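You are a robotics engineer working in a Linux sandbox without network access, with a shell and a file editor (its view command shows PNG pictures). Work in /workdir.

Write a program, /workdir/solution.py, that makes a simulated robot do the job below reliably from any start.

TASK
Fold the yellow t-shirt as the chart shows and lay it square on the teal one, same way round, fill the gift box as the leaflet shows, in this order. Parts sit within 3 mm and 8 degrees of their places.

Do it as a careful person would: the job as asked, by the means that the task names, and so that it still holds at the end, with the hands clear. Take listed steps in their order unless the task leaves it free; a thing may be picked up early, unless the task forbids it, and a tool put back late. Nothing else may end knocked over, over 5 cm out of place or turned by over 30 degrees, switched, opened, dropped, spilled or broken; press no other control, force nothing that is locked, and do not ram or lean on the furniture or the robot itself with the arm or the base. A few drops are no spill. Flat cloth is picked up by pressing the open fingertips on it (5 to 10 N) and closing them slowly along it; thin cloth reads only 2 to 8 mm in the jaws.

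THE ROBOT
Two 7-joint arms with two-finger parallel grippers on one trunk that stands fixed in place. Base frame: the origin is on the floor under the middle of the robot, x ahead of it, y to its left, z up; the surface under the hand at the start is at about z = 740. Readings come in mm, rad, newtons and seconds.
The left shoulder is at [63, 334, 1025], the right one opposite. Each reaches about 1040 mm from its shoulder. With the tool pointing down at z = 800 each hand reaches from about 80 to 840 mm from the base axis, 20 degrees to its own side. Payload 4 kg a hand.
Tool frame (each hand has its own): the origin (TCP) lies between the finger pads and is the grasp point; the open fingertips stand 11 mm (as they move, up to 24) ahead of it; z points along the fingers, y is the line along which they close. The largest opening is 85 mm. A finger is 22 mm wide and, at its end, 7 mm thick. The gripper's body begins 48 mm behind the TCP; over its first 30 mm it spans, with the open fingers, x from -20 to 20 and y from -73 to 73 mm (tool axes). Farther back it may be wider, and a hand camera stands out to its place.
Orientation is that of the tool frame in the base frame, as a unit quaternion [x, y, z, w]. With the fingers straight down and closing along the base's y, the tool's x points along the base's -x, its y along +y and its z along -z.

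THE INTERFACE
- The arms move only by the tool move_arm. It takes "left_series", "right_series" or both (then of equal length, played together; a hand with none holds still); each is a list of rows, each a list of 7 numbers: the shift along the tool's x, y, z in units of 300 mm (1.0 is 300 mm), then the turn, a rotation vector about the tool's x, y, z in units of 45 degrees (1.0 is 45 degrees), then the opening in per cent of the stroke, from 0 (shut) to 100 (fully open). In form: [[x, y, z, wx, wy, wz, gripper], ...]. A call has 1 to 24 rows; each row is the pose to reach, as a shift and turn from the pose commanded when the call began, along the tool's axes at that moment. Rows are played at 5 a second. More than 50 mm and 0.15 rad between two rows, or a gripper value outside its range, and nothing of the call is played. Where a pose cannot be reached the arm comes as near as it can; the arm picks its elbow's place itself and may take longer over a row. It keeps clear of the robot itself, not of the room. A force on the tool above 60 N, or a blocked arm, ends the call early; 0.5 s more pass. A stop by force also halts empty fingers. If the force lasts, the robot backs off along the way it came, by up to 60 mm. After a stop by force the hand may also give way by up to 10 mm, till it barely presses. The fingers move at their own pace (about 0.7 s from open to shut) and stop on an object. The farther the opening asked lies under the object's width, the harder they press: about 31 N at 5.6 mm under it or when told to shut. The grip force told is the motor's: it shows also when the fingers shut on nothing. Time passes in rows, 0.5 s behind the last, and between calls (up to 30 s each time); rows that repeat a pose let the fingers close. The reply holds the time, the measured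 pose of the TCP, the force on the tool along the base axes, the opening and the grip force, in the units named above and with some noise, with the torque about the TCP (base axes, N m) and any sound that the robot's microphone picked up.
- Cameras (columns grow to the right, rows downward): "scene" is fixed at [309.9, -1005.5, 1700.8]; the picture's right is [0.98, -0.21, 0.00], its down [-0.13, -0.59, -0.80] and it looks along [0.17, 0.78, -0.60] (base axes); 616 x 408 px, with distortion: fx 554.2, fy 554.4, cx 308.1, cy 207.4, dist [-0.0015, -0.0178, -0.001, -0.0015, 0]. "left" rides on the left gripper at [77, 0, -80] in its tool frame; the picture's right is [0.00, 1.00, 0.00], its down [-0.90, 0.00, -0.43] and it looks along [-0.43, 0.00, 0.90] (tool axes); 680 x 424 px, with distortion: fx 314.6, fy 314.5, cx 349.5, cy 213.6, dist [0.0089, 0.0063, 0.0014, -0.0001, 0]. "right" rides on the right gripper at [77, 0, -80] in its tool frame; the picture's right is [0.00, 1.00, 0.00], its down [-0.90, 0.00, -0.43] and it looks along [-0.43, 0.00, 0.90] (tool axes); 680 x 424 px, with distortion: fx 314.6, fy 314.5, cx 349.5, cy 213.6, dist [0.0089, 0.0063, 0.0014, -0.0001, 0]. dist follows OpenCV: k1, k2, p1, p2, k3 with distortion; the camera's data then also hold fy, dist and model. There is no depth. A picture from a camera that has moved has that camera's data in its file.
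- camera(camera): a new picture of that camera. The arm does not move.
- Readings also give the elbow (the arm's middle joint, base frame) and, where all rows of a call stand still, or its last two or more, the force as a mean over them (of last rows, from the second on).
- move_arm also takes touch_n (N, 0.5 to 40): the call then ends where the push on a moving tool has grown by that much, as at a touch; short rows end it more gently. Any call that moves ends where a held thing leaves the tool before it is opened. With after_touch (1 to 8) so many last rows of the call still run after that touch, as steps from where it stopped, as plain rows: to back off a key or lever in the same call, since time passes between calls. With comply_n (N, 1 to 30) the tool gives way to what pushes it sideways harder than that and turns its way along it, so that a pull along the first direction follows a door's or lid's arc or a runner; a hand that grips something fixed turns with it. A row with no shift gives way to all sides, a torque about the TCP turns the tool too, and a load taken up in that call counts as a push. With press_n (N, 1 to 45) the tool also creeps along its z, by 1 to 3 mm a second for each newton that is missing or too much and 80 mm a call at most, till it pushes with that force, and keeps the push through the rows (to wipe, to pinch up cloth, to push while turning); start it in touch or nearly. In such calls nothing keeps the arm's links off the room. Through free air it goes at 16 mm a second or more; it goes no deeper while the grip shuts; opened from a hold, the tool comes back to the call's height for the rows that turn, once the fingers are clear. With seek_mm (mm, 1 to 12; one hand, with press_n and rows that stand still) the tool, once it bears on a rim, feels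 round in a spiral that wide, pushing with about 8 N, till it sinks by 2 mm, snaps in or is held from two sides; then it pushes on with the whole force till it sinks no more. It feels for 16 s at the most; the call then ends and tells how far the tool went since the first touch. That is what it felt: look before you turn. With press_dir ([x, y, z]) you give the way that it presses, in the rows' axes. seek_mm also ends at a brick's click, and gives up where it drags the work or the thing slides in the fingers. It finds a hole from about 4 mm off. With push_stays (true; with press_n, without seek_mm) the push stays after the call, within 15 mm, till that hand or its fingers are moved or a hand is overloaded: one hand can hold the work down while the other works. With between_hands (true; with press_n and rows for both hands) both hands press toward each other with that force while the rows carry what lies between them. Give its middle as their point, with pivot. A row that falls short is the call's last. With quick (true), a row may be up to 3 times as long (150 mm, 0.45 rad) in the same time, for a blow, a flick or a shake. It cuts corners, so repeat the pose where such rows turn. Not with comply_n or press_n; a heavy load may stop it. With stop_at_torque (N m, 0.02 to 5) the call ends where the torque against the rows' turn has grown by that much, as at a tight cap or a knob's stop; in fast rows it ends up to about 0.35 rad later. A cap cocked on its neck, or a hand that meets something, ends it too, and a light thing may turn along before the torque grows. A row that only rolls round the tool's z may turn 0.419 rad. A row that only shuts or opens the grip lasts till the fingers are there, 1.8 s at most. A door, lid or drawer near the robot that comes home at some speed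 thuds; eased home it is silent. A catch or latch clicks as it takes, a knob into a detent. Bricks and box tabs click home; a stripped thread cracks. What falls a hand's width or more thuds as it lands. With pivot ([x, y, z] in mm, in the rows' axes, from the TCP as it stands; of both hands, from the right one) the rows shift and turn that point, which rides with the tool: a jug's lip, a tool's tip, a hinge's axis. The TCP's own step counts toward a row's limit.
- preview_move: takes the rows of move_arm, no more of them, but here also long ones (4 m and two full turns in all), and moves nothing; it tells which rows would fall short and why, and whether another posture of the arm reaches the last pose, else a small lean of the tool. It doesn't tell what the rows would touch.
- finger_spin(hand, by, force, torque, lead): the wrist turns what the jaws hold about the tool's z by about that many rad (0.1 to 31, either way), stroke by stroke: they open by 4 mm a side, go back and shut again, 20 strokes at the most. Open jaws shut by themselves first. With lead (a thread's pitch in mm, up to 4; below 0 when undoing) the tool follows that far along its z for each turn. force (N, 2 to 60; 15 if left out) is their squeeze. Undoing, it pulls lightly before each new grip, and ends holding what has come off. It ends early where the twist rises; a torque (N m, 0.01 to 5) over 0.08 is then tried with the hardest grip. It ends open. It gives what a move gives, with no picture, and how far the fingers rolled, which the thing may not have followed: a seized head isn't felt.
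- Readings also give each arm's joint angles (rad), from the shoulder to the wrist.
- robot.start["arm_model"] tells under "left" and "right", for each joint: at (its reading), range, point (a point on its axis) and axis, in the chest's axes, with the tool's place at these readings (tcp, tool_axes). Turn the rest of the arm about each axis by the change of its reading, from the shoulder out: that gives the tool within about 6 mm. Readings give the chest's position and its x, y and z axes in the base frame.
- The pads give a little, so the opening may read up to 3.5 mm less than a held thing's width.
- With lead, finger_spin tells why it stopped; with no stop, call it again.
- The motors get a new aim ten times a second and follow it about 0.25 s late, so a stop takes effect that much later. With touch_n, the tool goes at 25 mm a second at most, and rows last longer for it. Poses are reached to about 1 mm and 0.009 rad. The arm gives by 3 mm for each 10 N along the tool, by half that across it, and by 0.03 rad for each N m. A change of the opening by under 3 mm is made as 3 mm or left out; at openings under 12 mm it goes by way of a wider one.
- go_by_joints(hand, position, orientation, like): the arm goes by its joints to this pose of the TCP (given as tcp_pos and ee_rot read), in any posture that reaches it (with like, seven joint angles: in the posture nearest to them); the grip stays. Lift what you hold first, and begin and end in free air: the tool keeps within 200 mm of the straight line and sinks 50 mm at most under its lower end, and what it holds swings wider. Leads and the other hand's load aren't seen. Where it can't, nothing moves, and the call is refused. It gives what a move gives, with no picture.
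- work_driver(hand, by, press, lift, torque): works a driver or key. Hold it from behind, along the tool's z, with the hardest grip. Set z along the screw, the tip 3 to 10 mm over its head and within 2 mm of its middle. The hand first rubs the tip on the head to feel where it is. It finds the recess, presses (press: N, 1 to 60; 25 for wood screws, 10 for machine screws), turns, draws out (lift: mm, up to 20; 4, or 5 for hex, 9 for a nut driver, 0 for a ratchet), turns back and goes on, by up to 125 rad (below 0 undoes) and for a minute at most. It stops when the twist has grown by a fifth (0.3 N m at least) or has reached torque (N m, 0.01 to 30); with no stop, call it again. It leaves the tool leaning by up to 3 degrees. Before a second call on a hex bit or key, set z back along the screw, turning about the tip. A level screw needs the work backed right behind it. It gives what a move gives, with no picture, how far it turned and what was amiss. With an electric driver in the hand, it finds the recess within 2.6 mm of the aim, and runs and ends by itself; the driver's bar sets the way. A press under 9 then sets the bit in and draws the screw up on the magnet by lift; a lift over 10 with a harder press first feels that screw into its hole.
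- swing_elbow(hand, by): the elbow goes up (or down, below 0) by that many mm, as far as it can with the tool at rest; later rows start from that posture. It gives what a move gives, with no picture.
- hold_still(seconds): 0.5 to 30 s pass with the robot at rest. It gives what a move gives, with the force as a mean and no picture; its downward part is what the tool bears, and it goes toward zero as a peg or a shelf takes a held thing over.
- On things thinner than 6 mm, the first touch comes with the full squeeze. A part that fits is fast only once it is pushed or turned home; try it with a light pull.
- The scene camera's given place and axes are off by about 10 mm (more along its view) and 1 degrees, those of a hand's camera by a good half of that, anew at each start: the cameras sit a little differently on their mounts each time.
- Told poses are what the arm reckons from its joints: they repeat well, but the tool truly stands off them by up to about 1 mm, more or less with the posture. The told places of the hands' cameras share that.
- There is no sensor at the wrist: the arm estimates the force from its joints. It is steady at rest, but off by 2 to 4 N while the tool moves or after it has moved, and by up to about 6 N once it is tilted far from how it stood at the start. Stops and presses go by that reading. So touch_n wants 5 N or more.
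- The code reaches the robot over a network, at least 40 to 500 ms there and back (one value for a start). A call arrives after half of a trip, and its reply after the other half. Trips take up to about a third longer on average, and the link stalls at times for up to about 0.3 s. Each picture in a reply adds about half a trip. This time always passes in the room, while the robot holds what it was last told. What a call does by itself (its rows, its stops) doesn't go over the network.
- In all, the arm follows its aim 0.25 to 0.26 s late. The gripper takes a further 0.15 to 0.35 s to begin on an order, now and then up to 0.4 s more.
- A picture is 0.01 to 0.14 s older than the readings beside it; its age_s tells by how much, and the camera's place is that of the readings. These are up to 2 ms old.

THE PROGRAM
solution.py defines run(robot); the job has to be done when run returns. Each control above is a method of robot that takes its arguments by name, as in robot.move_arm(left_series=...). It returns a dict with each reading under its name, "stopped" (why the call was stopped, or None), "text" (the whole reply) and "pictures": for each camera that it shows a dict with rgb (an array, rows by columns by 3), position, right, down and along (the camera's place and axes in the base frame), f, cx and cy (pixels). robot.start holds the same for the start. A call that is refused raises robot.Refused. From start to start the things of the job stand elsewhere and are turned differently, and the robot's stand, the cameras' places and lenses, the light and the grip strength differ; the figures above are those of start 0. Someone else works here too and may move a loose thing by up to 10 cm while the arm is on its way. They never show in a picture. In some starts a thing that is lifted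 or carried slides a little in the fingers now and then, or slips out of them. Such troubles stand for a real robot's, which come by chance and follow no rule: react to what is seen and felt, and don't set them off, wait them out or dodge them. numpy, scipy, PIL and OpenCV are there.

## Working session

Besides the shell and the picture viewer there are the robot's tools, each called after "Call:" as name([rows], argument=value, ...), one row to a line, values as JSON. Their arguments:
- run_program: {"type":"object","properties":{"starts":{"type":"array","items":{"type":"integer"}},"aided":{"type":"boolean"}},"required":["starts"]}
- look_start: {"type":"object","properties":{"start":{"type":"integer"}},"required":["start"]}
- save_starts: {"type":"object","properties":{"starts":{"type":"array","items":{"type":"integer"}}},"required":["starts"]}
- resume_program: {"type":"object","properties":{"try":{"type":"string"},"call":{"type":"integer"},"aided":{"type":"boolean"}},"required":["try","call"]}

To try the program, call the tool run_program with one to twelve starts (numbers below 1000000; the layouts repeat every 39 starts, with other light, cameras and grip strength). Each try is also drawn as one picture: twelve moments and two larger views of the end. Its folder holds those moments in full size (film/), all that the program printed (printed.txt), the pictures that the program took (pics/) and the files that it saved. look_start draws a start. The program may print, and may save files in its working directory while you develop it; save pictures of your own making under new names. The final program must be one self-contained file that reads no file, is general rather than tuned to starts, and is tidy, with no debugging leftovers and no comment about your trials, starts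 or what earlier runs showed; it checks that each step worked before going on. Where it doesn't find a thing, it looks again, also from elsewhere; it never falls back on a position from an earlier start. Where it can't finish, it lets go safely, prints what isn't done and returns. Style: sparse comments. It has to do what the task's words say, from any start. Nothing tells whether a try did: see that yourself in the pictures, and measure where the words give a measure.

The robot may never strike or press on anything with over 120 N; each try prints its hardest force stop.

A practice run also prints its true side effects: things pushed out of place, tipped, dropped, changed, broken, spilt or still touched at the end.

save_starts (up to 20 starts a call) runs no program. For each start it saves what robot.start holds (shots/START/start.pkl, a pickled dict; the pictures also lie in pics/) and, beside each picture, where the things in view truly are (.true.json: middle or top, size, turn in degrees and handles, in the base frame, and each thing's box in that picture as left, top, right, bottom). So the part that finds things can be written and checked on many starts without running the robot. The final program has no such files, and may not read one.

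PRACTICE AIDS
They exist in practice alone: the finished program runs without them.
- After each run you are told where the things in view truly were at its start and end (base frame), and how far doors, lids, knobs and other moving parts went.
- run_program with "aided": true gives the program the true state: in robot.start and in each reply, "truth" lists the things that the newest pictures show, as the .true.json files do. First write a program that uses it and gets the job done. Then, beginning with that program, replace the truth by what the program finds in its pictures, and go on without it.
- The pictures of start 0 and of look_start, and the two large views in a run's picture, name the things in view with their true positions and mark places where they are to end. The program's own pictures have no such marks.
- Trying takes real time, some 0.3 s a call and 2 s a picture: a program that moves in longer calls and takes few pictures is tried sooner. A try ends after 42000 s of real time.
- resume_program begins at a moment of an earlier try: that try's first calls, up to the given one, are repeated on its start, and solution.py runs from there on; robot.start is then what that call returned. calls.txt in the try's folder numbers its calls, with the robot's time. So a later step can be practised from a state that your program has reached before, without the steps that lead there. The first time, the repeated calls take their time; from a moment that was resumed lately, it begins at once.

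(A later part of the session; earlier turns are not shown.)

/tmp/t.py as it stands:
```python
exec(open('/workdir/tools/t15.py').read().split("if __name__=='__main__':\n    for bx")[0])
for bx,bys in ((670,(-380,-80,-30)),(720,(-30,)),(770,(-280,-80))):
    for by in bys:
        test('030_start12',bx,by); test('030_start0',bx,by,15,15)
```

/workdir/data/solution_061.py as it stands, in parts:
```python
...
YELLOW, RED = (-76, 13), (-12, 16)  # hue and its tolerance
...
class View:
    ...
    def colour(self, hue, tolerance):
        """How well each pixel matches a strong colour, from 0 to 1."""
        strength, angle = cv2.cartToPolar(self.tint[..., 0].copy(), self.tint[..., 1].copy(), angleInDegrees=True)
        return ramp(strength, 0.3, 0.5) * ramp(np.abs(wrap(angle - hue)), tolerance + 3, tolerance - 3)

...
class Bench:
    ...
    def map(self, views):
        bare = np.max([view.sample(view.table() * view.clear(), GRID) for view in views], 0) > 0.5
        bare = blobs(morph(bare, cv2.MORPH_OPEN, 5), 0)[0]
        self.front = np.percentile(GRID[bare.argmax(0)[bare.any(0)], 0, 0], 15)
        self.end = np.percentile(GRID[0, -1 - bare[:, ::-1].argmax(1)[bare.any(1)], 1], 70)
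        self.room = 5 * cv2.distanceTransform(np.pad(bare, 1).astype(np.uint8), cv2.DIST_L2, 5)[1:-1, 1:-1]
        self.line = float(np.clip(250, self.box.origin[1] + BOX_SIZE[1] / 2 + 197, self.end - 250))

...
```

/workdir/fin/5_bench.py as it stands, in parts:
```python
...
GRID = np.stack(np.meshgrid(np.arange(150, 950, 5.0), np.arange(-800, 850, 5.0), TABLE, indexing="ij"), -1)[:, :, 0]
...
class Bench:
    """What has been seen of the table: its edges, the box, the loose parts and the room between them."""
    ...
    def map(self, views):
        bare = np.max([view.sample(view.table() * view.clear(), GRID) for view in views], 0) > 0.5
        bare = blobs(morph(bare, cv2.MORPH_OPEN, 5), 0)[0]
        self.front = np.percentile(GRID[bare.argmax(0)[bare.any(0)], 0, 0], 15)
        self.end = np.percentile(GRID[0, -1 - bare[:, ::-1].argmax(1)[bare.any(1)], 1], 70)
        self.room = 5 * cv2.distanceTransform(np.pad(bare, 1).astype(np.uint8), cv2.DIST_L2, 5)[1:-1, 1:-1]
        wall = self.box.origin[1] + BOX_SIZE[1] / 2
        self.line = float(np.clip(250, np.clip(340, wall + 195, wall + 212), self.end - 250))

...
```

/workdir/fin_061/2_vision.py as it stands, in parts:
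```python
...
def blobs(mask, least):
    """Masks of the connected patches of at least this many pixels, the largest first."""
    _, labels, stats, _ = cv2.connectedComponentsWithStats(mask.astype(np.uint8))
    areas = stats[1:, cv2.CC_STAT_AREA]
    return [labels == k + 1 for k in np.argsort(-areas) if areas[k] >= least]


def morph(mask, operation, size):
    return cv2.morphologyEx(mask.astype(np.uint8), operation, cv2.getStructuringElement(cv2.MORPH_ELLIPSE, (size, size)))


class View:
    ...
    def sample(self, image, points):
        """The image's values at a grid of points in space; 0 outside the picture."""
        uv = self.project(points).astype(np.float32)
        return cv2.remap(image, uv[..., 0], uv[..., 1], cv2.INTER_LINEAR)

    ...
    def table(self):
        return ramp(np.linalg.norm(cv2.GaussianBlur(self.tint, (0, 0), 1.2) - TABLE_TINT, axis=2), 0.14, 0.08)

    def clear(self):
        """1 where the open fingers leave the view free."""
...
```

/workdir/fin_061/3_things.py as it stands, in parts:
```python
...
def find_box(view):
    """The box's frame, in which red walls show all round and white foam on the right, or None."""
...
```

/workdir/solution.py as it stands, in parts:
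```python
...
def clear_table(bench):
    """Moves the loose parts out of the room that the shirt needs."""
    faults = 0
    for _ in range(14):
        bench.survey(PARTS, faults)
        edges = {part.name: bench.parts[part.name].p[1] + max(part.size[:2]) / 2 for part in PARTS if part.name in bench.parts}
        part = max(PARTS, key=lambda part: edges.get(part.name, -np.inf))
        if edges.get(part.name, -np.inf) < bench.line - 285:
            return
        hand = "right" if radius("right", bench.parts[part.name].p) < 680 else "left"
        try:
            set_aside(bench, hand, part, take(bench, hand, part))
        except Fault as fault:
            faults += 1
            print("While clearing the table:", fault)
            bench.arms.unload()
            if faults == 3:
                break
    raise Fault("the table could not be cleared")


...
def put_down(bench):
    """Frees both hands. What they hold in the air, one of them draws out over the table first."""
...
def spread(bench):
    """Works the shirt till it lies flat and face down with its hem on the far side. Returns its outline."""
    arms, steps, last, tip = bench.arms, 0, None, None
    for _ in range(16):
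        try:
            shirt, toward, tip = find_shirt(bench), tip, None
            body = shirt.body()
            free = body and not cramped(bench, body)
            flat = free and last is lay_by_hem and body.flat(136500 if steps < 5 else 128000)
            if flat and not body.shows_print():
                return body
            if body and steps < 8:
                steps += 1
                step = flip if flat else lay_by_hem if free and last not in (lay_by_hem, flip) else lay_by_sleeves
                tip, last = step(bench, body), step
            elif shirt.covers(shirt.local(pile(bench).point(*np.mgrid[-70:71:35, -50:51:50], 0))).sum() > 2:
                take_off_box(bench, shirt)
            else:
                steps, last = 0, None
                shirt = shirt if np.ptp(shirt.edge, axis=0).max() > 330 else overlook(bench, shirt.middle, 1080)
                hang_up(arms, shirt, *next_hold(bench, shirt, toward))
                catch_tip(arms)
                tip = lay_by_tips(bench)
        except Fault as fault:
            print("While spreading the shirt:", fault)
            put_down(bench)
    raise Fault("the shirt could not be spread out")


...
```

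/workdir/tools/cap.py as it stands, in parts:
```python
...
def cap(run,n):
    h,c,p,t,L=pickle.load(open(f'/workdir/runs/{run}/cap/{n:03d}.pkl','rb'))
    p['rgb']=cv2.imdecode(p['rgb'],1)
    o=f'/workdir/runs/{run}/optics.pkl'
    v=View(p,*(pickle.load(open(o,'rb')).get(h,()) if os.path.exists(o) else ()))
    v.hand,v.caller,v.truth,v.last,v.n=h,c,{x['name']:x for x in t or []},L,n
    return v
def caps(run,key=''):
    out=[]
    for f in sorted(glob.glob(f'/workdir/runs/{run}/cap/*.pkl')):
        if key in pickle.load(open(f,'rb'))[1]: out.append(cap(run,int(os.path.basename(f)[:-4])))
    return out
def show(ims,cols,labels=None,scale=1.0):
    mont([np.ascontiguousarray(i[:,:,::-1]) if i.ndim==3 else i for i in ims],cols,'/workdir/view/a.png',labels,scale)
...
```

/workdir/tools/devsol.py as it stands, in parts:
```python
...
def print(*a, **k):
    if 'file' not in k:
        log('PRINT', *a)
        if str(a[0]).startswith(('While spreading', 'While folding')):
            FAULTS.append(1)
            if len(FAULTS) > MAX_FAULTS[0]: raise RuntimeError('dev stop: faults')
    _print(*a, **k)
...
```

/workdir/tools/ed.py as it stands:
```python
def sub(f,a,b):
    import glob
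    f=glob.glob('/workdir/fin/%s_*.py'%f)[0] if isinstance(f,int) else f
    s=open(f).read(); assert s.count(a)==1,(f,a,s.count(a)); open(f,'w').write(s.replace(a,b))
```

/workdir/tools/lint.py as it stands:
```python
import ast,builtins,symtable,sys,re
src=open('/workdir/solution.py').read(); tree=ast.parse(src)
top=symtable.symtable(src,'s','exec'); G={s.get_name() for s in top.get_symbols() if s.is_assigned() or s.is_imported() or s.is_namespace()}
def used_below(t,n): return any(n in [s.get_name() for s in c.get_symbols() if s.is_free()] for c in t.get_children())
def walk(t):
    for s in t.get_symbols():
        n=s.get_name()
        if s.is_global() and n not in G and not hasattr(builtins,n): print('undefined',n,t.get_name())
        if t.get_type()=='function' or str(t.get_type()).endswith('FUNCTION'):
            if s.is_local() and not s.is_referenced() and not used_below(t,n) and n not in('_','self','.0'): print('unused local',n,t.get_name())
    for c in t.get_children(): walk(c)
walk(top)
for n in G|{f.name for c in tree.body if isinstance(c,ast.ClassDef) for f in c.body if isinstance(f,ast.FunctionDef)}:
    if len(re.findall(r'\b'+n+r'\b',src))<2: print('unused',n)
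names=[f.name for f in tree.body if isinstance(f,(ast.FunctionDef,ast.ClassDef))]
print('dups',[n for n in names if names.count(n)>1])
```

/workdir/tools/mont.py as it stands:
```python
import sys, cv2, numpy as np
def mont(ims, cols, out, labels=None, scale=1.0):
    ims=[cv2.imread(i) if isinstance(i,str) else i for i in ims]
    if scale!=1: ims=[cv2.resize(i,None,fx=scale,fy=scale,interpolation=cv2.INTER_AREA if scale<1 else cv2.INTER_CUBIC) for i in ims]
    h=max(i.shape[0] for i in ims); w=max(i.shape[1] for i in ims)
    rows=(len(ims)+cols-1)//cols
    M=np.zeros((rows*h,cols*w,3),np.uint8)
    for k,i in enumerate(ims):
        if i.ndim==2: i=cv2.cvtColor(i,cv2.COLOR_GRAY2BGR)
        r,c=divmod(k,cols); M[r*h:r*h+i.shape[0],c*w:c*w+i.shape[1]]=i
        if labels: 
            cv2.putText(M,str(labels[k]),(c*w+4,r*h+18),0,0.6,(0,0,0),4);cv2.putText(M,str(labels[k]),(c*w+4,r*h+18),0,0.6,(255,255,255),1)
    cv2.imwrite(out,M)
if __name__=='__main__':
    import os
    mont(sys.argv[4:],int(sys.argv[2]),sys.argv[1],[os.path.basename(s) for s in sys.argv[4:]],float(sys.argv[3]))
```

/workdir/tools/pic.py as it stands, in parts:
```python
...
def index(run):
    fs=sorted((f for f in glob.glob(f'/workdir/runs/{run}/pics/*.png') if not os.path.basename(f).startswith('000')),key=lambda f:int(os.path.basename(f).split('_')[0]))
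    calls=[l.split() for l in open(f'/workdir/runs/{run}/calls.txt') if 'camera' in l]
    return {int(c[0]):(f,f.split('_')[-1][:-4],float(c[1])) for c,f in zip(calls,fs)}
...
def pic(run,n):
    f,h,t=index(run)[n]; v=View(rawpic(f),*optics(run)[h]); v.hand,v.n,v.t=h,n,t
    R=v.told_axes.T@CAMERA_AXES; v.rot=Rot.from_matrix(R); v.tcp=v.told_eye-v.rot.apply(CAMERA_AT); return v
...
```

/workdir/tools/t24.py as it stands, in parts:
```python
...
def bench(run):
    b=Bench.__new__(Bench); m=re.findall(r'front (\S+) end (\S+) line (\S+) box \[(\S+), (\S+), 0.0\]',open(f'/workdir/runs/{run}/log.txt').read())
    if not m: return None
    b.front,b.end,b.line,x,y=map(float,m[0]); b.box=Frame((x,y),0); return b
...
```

```bash
cd /workdir; cut -c1-230 runs/063_start3032/log.txt | head -48; cat > /tmp/u.py <<'EOF'
exec(open('/workdir/tools/cap.py').read().split("import os\nif __name__")[0])
vs=caps('063_start3032','survey')[:2]
b=Bench.__new__(Bench); b.box=find_box(vs[1]); b.map(vs); print(b.front,b.end,b.line)
bare = np.max([view.sample(view.table() * view.clear(), GRID) for view in vs], 0) > 0.5
bl=blobs(morph(bare, cv2.MORPH_OPEN, 5), 0); print([x.sum() for x in bl])
im=np.zeros(bare.shape+(3,),np.uint8); im[bare]=80
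for k,x in enumerate(bl): im[x]=(0,255,0) if k==0 else (255,0,0)
show([v.rgb for v in vs]+[cv2.resize(im[::-1,::-1],(680,424))],3,None,0.8)
EOF
rm -f view/a.png; python3 /tmp/u.py
```

```text
1 t366 r3 move travel:639<survey:701 | l [520.8, 185.4, 1275.9] F[0, -2, 0] w85.0 g0 e1436 | r [521.0, -145.6, 1275.9] F[1, 0, 1] w84.6 g0 e1431
2 t366 r4 came survey:702<run:1830 left
3 t366 r5 came survey:702<run:1830 right
    find_box [718.4, -29.9, 0.0] 0.06
4 t371 r7 move travel:639<overlook:1130 | l [485.8, 37.7, 1273.0] F[2, 1, 0] w85.0 g0 e1430 | r [467.3, -520.2, 1040.7] F[-1, 0, 0] w84.6 g0 e1420
5 t371 r8 came overlook:1131<find_shirt:1579 left
    find_box [719.7, -30.0, 0.0] 0.38
6 t373 r9 move travel:639<overlook:1130 | l [421.2, 206.2, 1271.0] F[0, 0, 0] w85.0 g0 e1445 | r [467.3, -520.5, 1040.3] F[0, 3, 0] w84.6 g0 e1420
7 t373 r10 came overlook:1131<find_shirt:1580 left
    find_box [716.7, -28.5, 0.0] -0.74
8 preview every row is in reach
    choose ('left', 4, -4, 0) ('right', 6, -4, 0)
9 t379 r14 move pinch:1236<pinch_pair:1363 | l [357.7, 541.0, 812.2] F[0, 0, -1] w34.3 g0 e1392 | r [370.4, 99.6, 812.2] F[0, 1, 1] w33.5 g0 e1325
10 t379 r15 came <genexpr>:1237<pinch:1237 left
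    change 0.11
11 t379 r16 came <genexpr>:1237<pinch:1237 right
    change 0.04
12 t381 r28 move nip:1223<pinch:1239 | l [357.8, 541.1, 767.6] F[0, 0, 1] w34.3 g0 e1367 | r [370.1, 99.7, 767.9] F[-1, 1, 2] w33.5 g0 e1303
13 t387 r121 move nip:1225<pinch:1239 | l [357.4, 526.3, 767.9] F[0, 2, 2] w3.9 g14 e1369 | r [371.0, 113.9, 768.1] F[-1, -1, 4] w4.7 g6 e1297
14 t389 r153 move nip:1229<pinch:1239 | l [357.1, 526.1, 772.9] F[0, 0, 0] w3.9 g14 e1372 | r [370.9, 115.7, 772.6] F[1, 0, 0] w4.7 g5 e1298
15 t395 r254 move squeeze:1218<nip:1230 | r [371.1, 115.6, 772.6] F[1, 0, 0] w4.7 g5 e1298
16 t396 r274 move pinch:1243<pinch_pair:1363 | r [371.1, 115.6, 772.6] F[1, 0, 0] w33.5 g0 e1299
17 t397 r288 move pinch:1244<pinch_pair:1363 | r [371.1, 103.8, 790.4] F[0, 2, 1] w33.5 g0 e1313
18 t398 r303 move nip:1223<pinch:1245 | r [372.2, 104.3, 767.1] F[-1, 1, 4] w33.5 g0 e1300
19 t400 r337 move nip:1225<pinch:1245 | r [372.9, 119.0, 768.1] F[0, -1, 4] w3.9 g9 e1295
20 t401 r354 move nip:1229<pinch:1245 | r [372.6, 118.9, 771.8] F[0, 0, 1] w3.9 g8 e1297
21 t402 r380 move squeeze:1218<nip:1230 | r [372.6, 118.9, 771.9] F[0, 0, 1] w3.1 g24 e1297
22 t407 r506 move carry:1262<carry:1794 | l [599.9, 46.2, 1299.4] F[0, 0, 1] w3.5 g24 e1395 | r [601.3, -254.4, 1129.7] F[-1, 2, 1] w3.1 g24 e1337
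23 t409 r547 move carry:1262<carry:1794 | l [753.6, 102.0, 1094.4] F[2, -1, -1] w3.5 g24 e1337 | r [758.0, -306.0, 1098.6] F[1, 2, 0] w3.1 g24 e1312
24 t411 r572 move carry:1262<carry:1794 | l [727.8, 100.4, 1017.4] F[0, 0, 0] w3.5 g24 e1304 | r [733.7, -306.5, 1019.7] F[-1, 1, 1] w3.1 g24 e1264
25 t413 r625 move carry:1262<carry:1794 | l [461.3, 100.1, 830.4] F[0, 0, 0] w3.5 g24 e1363 | r [465.4, -307.4, 830.5] F[1, 2, 1] w3.1 g24 e1348
26 t415 r656 move carry:1262<carry:1794 | l [361.3, 99.8, 790.8] F[0, 2, -2] w3.5 g24 e1375 | r [365.4, -307.7, 790.6] F[-1, 1, 0] w3.1 g24 e1368
27 t416 r681 move leave:1273<lay_by_tips:1355 | l [361.5, 99.7, 790.9] F[0, 2, -1] w42.5 g0 e1374 | r [365.5, -307.4, 790.6] F[0, 0, 0] w42.5 g0 e1368
28 t417 r696 move leave:1274<lay_by_tips:1355 | l [361.4, 99.7, 790.9] F[0, 2, -1] w42.5 g0 e1374 | r [365.5, -307.3, 790.6] F[0, 0, 0] w42.5 g0 e1368
29 t418 r717 move rise:624<leave:1275 | l [361.6, 100.0, 860.8] F[-1, 0, 0] w42.5 g0 e1406 | r [366.5, -308.1, 860.3] F[0, 1, 0] w42.5 g0 e1397
30 t421 r726 move travel:639<overlook:1130 | l [485.6, 37.9, 1273.3] F[0, 1, 0] w85.0 g0 e1431 | r [466.9, -520.8, 1040.4] F[-1, 0, 1] w85.0 g0 e1405
31 t422 r726 go_b home:631<travel:644 | r [465.2, -519.6, 1039.7] F[0, 2, 1] w85.0 g0 e1405
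32 t422 r727 came overlook:1131<find_shirt:1579 left
    find_box None
33 preview every row is in reach
    choose ('left', 4, -1, 0) ('right', 0, -1, 0)
34 t426 r735 move pinch:1236<pinch_pair:1363 | l [360.1, 85.8, 811.4] F[-1, 0, 0] w33.5 g0 e1383 | r [368.1, -332.3, 811.4] F[-1, 2, 2] w33.5 g0 e1398
35 t426 r739 came <genexpr>:1237<pinch:1237 left
    change 0.05
36 t426 r744 came <genexpr>:1237<pinch:1237 right
    change 0.13
37 t428 r767 move nip:1223<pinch:1239 | l [359.7, 85.5, 767.7] F[-2, 0, 0] w33.5 g0 e1359 | r [370.0, -331.6, 770.3] F[0, 3, 11] w46.8 g6 e1376
38 t435 r921 move nip:1225<pinch:1239 | l [359.9, 70.5, 767.9] F[-2, 0, 4] w4.7 g7 e1357 | r [369.6, -317.6, 770.4] F[0, -1, 13] w39.8 g5 e1376
235.0 130.0 -120.0
[np.int64(14301), np.int64(8889)]
```

View /workdir/view/a.png

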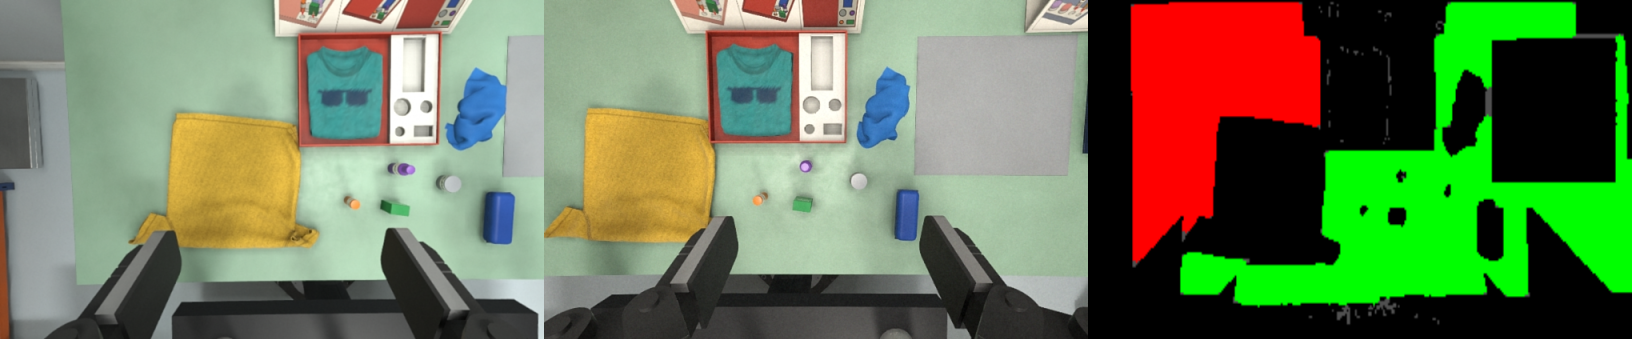

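```bash
cd /workdir; python3 - <<'EOF'
exec(open('/workdir/tools/ed.py').read())
sub(5,'''        bare = blobs(morph(bare, cv2.MORPH_OPEN, 5), 0)[0]
        self.front = np.percentile(GRID[bare.argmax(0)[bare.any(0)], 0, 0], 15)
        self.end = np.percentile(GRID[0, -1 - bare[:, ::-1].argmax(1)[bare.any(1)], 1], 70)
''','''        shirt = np.max([view.sample(view.colour(*YELLOW), GRID) for view in views], 0) > 0.5
        bare = morph(bare, cv2.MORPH_OPEN, 5)
        bare &= blobs(bare | morph(shirt, cv2.MORPH_DILATE, 7), 0)[0]
        self.front = np.percentile(GRID[bare.argmax(0)[bare.any(0)], 0, 0], 15)
        self.end = np.percentile(GRID[0, -1 - bare[:, ::-1].argmax(1)[bare.any(1)], 1], 70)
''')
sub(5,"self.line = float(np.clip(250, np.clip(340, wall + 195, wall + 212), self.end - 250))","self.line = max(min(250, self.end - 250), np.clip(340, wall + 195, wall + 212))")
EOF
cat > /tmp/u.py <<'EOF'
exec(open('/workdir/tools/pic.py').read().split("\nif __name__")[0])
old={}; exec(open('/workdir/data/solution_061.py').read(),old)
vs=caps('063_start3032','survey')[:2]
b=Bench.__new__(Bench); b.box=find_box(vs[1]); b.map(vs); print(b.front,b.end,b.line)
o=old['Bench'].__new__(old['Bench'])
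for run in sorted(sum([glob.glob('/workdir/runs/%s*'%a) for a in sys.argv[1:]],[])):
    run=os.path.basename(run); I=index(run); P={n:json.load(open(f[:-4]+'.json'))['position'] for n,(f,h,t) in I.items()}; out=[];F=[];E=[];L=[]
    for n in I:
        if n>9 and n+1 in I and I[n][1]=='left' and P[n][2]>1372 and P[n+1][2]>1372:
            vs=[pic(run,n),pic(run,n+1)]; b.box=o.box=find_box(vs[1]) or find_box(vs[0])
            if not b.box: continue
            b.map(vs); o.map(vs); F.append(b.front-b.box.origin[0]); E.append(b.end-b.box.origin[1]); L.append(b.line)
            if abs(b.front-o.front)>5 or abs(b.end-o.end)>5: out.append((n,o.front,b.front,o.end,b.end))
    print(run,len(F),np.round([min(F),max(F),min(E),max(E),min(L),max(L)]),np.array(out).tolist(),flush=True)
EOF
(python3 /tmp/u.py 054 060_start300 > /tmp/a.txt &  python3 /tmp/u.py 060_start301 061 > /tmp/b.txt; wait); cat /tmp/a.txt /tmp/b.txt
```

```text
235.0 710.0 340.0
054_start1039 8 [-480. -474.  727.  729.  245.  245.] []
054_start1040 10 [-476. -474.  721.  725.  250.  250.] []
054_start1041 10 [-480. -475.  701.  731.  250.  250.] []
054_start1044 9 [-478. -473.  725.  728.  295.  298.] []
054_start1045 10 [-479. -473.  724.  727.  250.  250.] []
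054_start1046 10 [-476. -473.  726.  727.  296.  297.] []
054_start1047 9 [-476. -474.  673.  727.  240.  250.] []
054_start1050 12 [-476. -473.  669.  729.  235.  250.] []
054_start1051 10 [-472. -469.  720.  728.  250.  250.] []
054_start1052 13 [-476. -469.  663.  727.  180.  245.] []
060_start3004 11 [-477. -474.  712.  726.  250.  250.] []
060_start3005 9 [-474. -472.  724.  727.  250.  250.] []
060_start3006 9 [-476. -474.  726.  730.  245.  250.] []
060_start3008 12 [-471. -463.  530.  725.   98.  195.] []
235.0 710.0 340.0
060_start3010 10 [-480. -479.  682.  728.  250.  250.] []
060_start3012 10 [-475. -474.  725.  726.  297.  298.] []
060_start3013 10 [-475. -473.  723.  726.  297.  300.] []
060_start3015 9 [-479. -477.  723.  727.   95.  100.] []
060_start3016 10 [-470. -469.  684.  724.  250.  250.] []
060_start3018 9 [-478. -477.  725.  727.  340.  340.] []
060_start3019 13 [-474. -472.  547.  729.  291.  297.] []
061_start3003 11 [-475. -474.  692.  726.  250.  250.] []
061_start3008 9 [-471. -468.  724.  725.  195.  195.] []
061_start3009 11 [-498. -472.  656.  730.  175.  250.] []
061_start3019 8 [-474. -473.  726.  727.  296.  297.] []
061_start3020 10 [-483. -473.  717.  729.  294.  298.] []
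061_start3024 9 [-476. -474.  725.  727.  250.  250.] []
061_start3026 11 [-475. -468.  708.  724.  299.  301.] []
061_start3027 12 [-478. -467.  665.  725.  235.  250.] []
061_start3031 21 [-558. -467.  697.  727.  250.  250.] []
061_start3032 9 [-474. -398.  416.  725.  340.  640.] [[255.0, 245.0, 245.0, 240.0, 695.0]]
061_start3037 13 [-473. -471.  656.  726.  225.  250.] []
061_start3038 9 [-475. -473.  725.  730.  195.  200.] []
```

```bash
cd /workdir; python3 - <<'EOF'
exec(open('/workdir/tools/ed.py').read())
sub(9,"    arms, steps, last, tip = bench.arms, 0, None, None\n","    arms, steps, faults, last, tip = bench.arms, 0, 0, None, None\n")
sub(9,'''            print("While spreading the shirt:", fault)
            put_down(bench)
''','''            faults += 1
            print("While spreading the shirt:", fault)
            put_down(bench)
            if faults == 5:
                break
''')
EOF
cat fin/[0-9]*.py > solution.py; python3 tools/lint.py | grep -v local; python3 /tmp/t.py | grep -c FAULT; python3 -c "import solution"; rm -rf fin_064; cp -r fin fin_064; cp solution.py data/solution_064.py; diff data/solution_061.py solution.py
```

```text
unused run
dups []
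0
721c721,723
<         bare = blobs(morph(bare, cv2.MORPH_OPEN, 5), 0)[0]
---
>         shirt = np.max([view.sample(view.colour(*YELLOW), GRID) for view in views], 0) > 0.5
>         bare = morph(bare, cv2.MORPH_OPEN, 5)
>         bare &= blobs(bare | morph(shirt, cv2.MORPH_DILATE, 7), 0)[0]
725c727,739
<         self.line = float(np.clip(250, self.box.origin[1] + BOX_SIZE[1] / 2 + 197, self.end - 250))
---
>         wall = self.box.origin[1] + BOX_SIZE[1] / 2
>         self.line = max(min(250, self.end - 250), np.clip(340, wall + 195, wall + 212))
> 
>     def watch(self, view):
>         """Measures the box anew if this view shows it elsewhere."""
>         box, poses = find_box(view), dict(self.arms.pose)
>         if box and np.linalg.norm(box.origin - self.box.origin) > 18:
>             self.survey([])
>             self.arms.travel(poses)
> 
>     def from_walls(self, points):
>         beyond = np.abs(self.box.local(points)) - np.divide(BOX_SIZE, 2)
>         return np.linalg.norm(np.maximum(beyond, 0), axis=-1) - np.minimum(beyond.max(-1), 0)
729,730d742
<         beyond = np.abs(self.box.local(points)) - np.divide(BOX_SIZE, 2)
<         walls = np.linalg.norm(np.maximum(beyond, 0), axis=-1) - np.minimum(beyond.max(-1), 0)
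733c745
<         return np.min([walls] + [cKDTree(thing[:, :2]).query(points[..., :2])[0] for thing in things], 0)
---
>         return np.min([self.from_walls(points)] + [cKDTree(thing[:, :2]).query(points[..., :2])[0] for thing in things], 0)
1121c1133,1141
<     return Outline(bench.arms.look("left"), target, yaw, level)
---
>     view = bench.arms.look("left")
>     bench.watch(view)
>     return Outline(view, target, yaw, level)
> 
> 
> def cramped(bench, body):
>     """Whether the box leaves no room for a finger beside the hem's right corner."""
>     s = body.end(1) - 30
>     return bench.box.local(body.point(s, body.side(-1, s), 0))[1] < BOX_SIZE[1] / 2 + 18
1329c1349
< def lay_by_tips(bench):
---
> def lay_by_tips(bench, aside=0):
1331c1351
<     arms, yaws = bench.arms, {"left": -90, "right": 90}
---
>     arms, y, yaws = bench.arms, bench.line + aside, {"left": -90, "right": 90}
1333,1334c1353,1354
<     carry(arms, {"left": (vec(600, bench.line + 0.75 * half, 1130 + 0.85 * half), down(-90, 30, -20)),
<                  "right": (vec(600, bench.line - 0.75 * half, 1130), down(90, 45, 70))})
---
>     carry(arms, {"left": (vec(600, y + 0.75 * half, 1130 + 0.85 * half), down(-90, 30, -20)),
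>                  "right": (vec(600, y - 0.75 * half, 1130), down(90, 45, 70))})
1336c1356
<         carry(arms, carrying(bench.front + x, bench.line, z, half, yaws), step=40, wait=wait)
---
>         carry(arms, carrying(bench.front + x, y, z, half, yaws), step=40, wait=wait)
1338c1358
<     return vec(bench.front + x - 30, bench.line - half - 70, TABLE)
---
>     return vec(bench.front + x - 30, y - half - 70, TABLE)
1350c1370,1371
<     return lay_by_tips(bench)
---
>     middle = np.mean([fingertips(bench.arms, hand) for hand in HANDS], 0)
>     return lay_by_tips(bench, np.clip(body.local(middle)[1], -30, 30))
1476c1497,1500
<     middle, held = np.mean([fingertips(arms, hand) for hand in HANDS], 0), dict(arms.pose)
---
>     left, right = (fingertips(arms, hand) for hand in HANDS)
>     middle, held = (left + right) / 2, dict(arms.pose)
>     slant = np.clip(wrap(bearing(left - right) - 90 - packet.yaw), -9, 9)  # a slanted fold makes the packet hang askew
>     lane = Frame(teal.point(-83, 0, 0), teal.yaw - 0.8 * slant)
1488,1491c1512,1515
<     bring(teal.point(-10, 0, TEAL_TOP + length + 70), teal.yaw)
<     bring(teal.point(130, 0, TEAL_TOP + length - 5), teal.yaw, wait=3)
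<     for f in (0.5, 1):
<         bring(teal.point(130 - 213 * f, 0, TEAL_TOP + length - 5 - (length - 35) * f), teal.yaw, step=25)
---
>     bring(lane.point(73, 0, TEAL_TOP + length + 70), lane.yaw)
>     bring(lane.point(213, 0, TEAL_TOP + length - 5), lane.yaw, wait=3)
>     for f in (0.5, 0):
>         bring(lane.point(213 * f, 0, TEAL_TOP + 30 + (length - 35) * f), lane.yaw, step=25)
1578c1602,1603
<     gathered, flat = ([cuff for cuff in shirt.cuffs(*size) if bench.support(cuff[1]) == TABLE] for size in CUFFS)
---
>     gathered, flat = ([cuff for cuff in shirt.cuffs(*size) if bench.support(cuff[1]) == TABLE and bench.from_walls(cuff[1]) > 32]
>                       for size in CUFFS)
1589c1614
<     arms, steps, last, tip = bench.arms, 0, None, None
---
>     arms, steps, faults, last, tip = bench.arms, 0, 0, None, None
1594c1619,1620
<             flat = body and last is lay_by_hem and body.flat(136500 if steps < 5 else 128000)
---
>             free = body and not cramped(bench, body)
>             flat = free and last is lay_by_hem and body.flat(136500 if steps < 5 else 128000)
1599c1625
<                 step = flip if flat else lay_by_sleeves if last in (lay_by_hem, flip) else lay_by_hem
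---
>                 step = flip if flat else lay_by_hem if free and last not in (lay_by_hem, flip) else lay_by_sleeves
1609a1636
>             faults += 1
1611a1639,1640
>             if faults == 5:
>                 break
1633c1662
<         if not all(low < measure < high for measure, (low, high) in zip(measures, bounds)):
---
>         if cramped(bench, shirt) or not all(low < measure < high for measure, (low, high) in zip(measures, bounds)):
```

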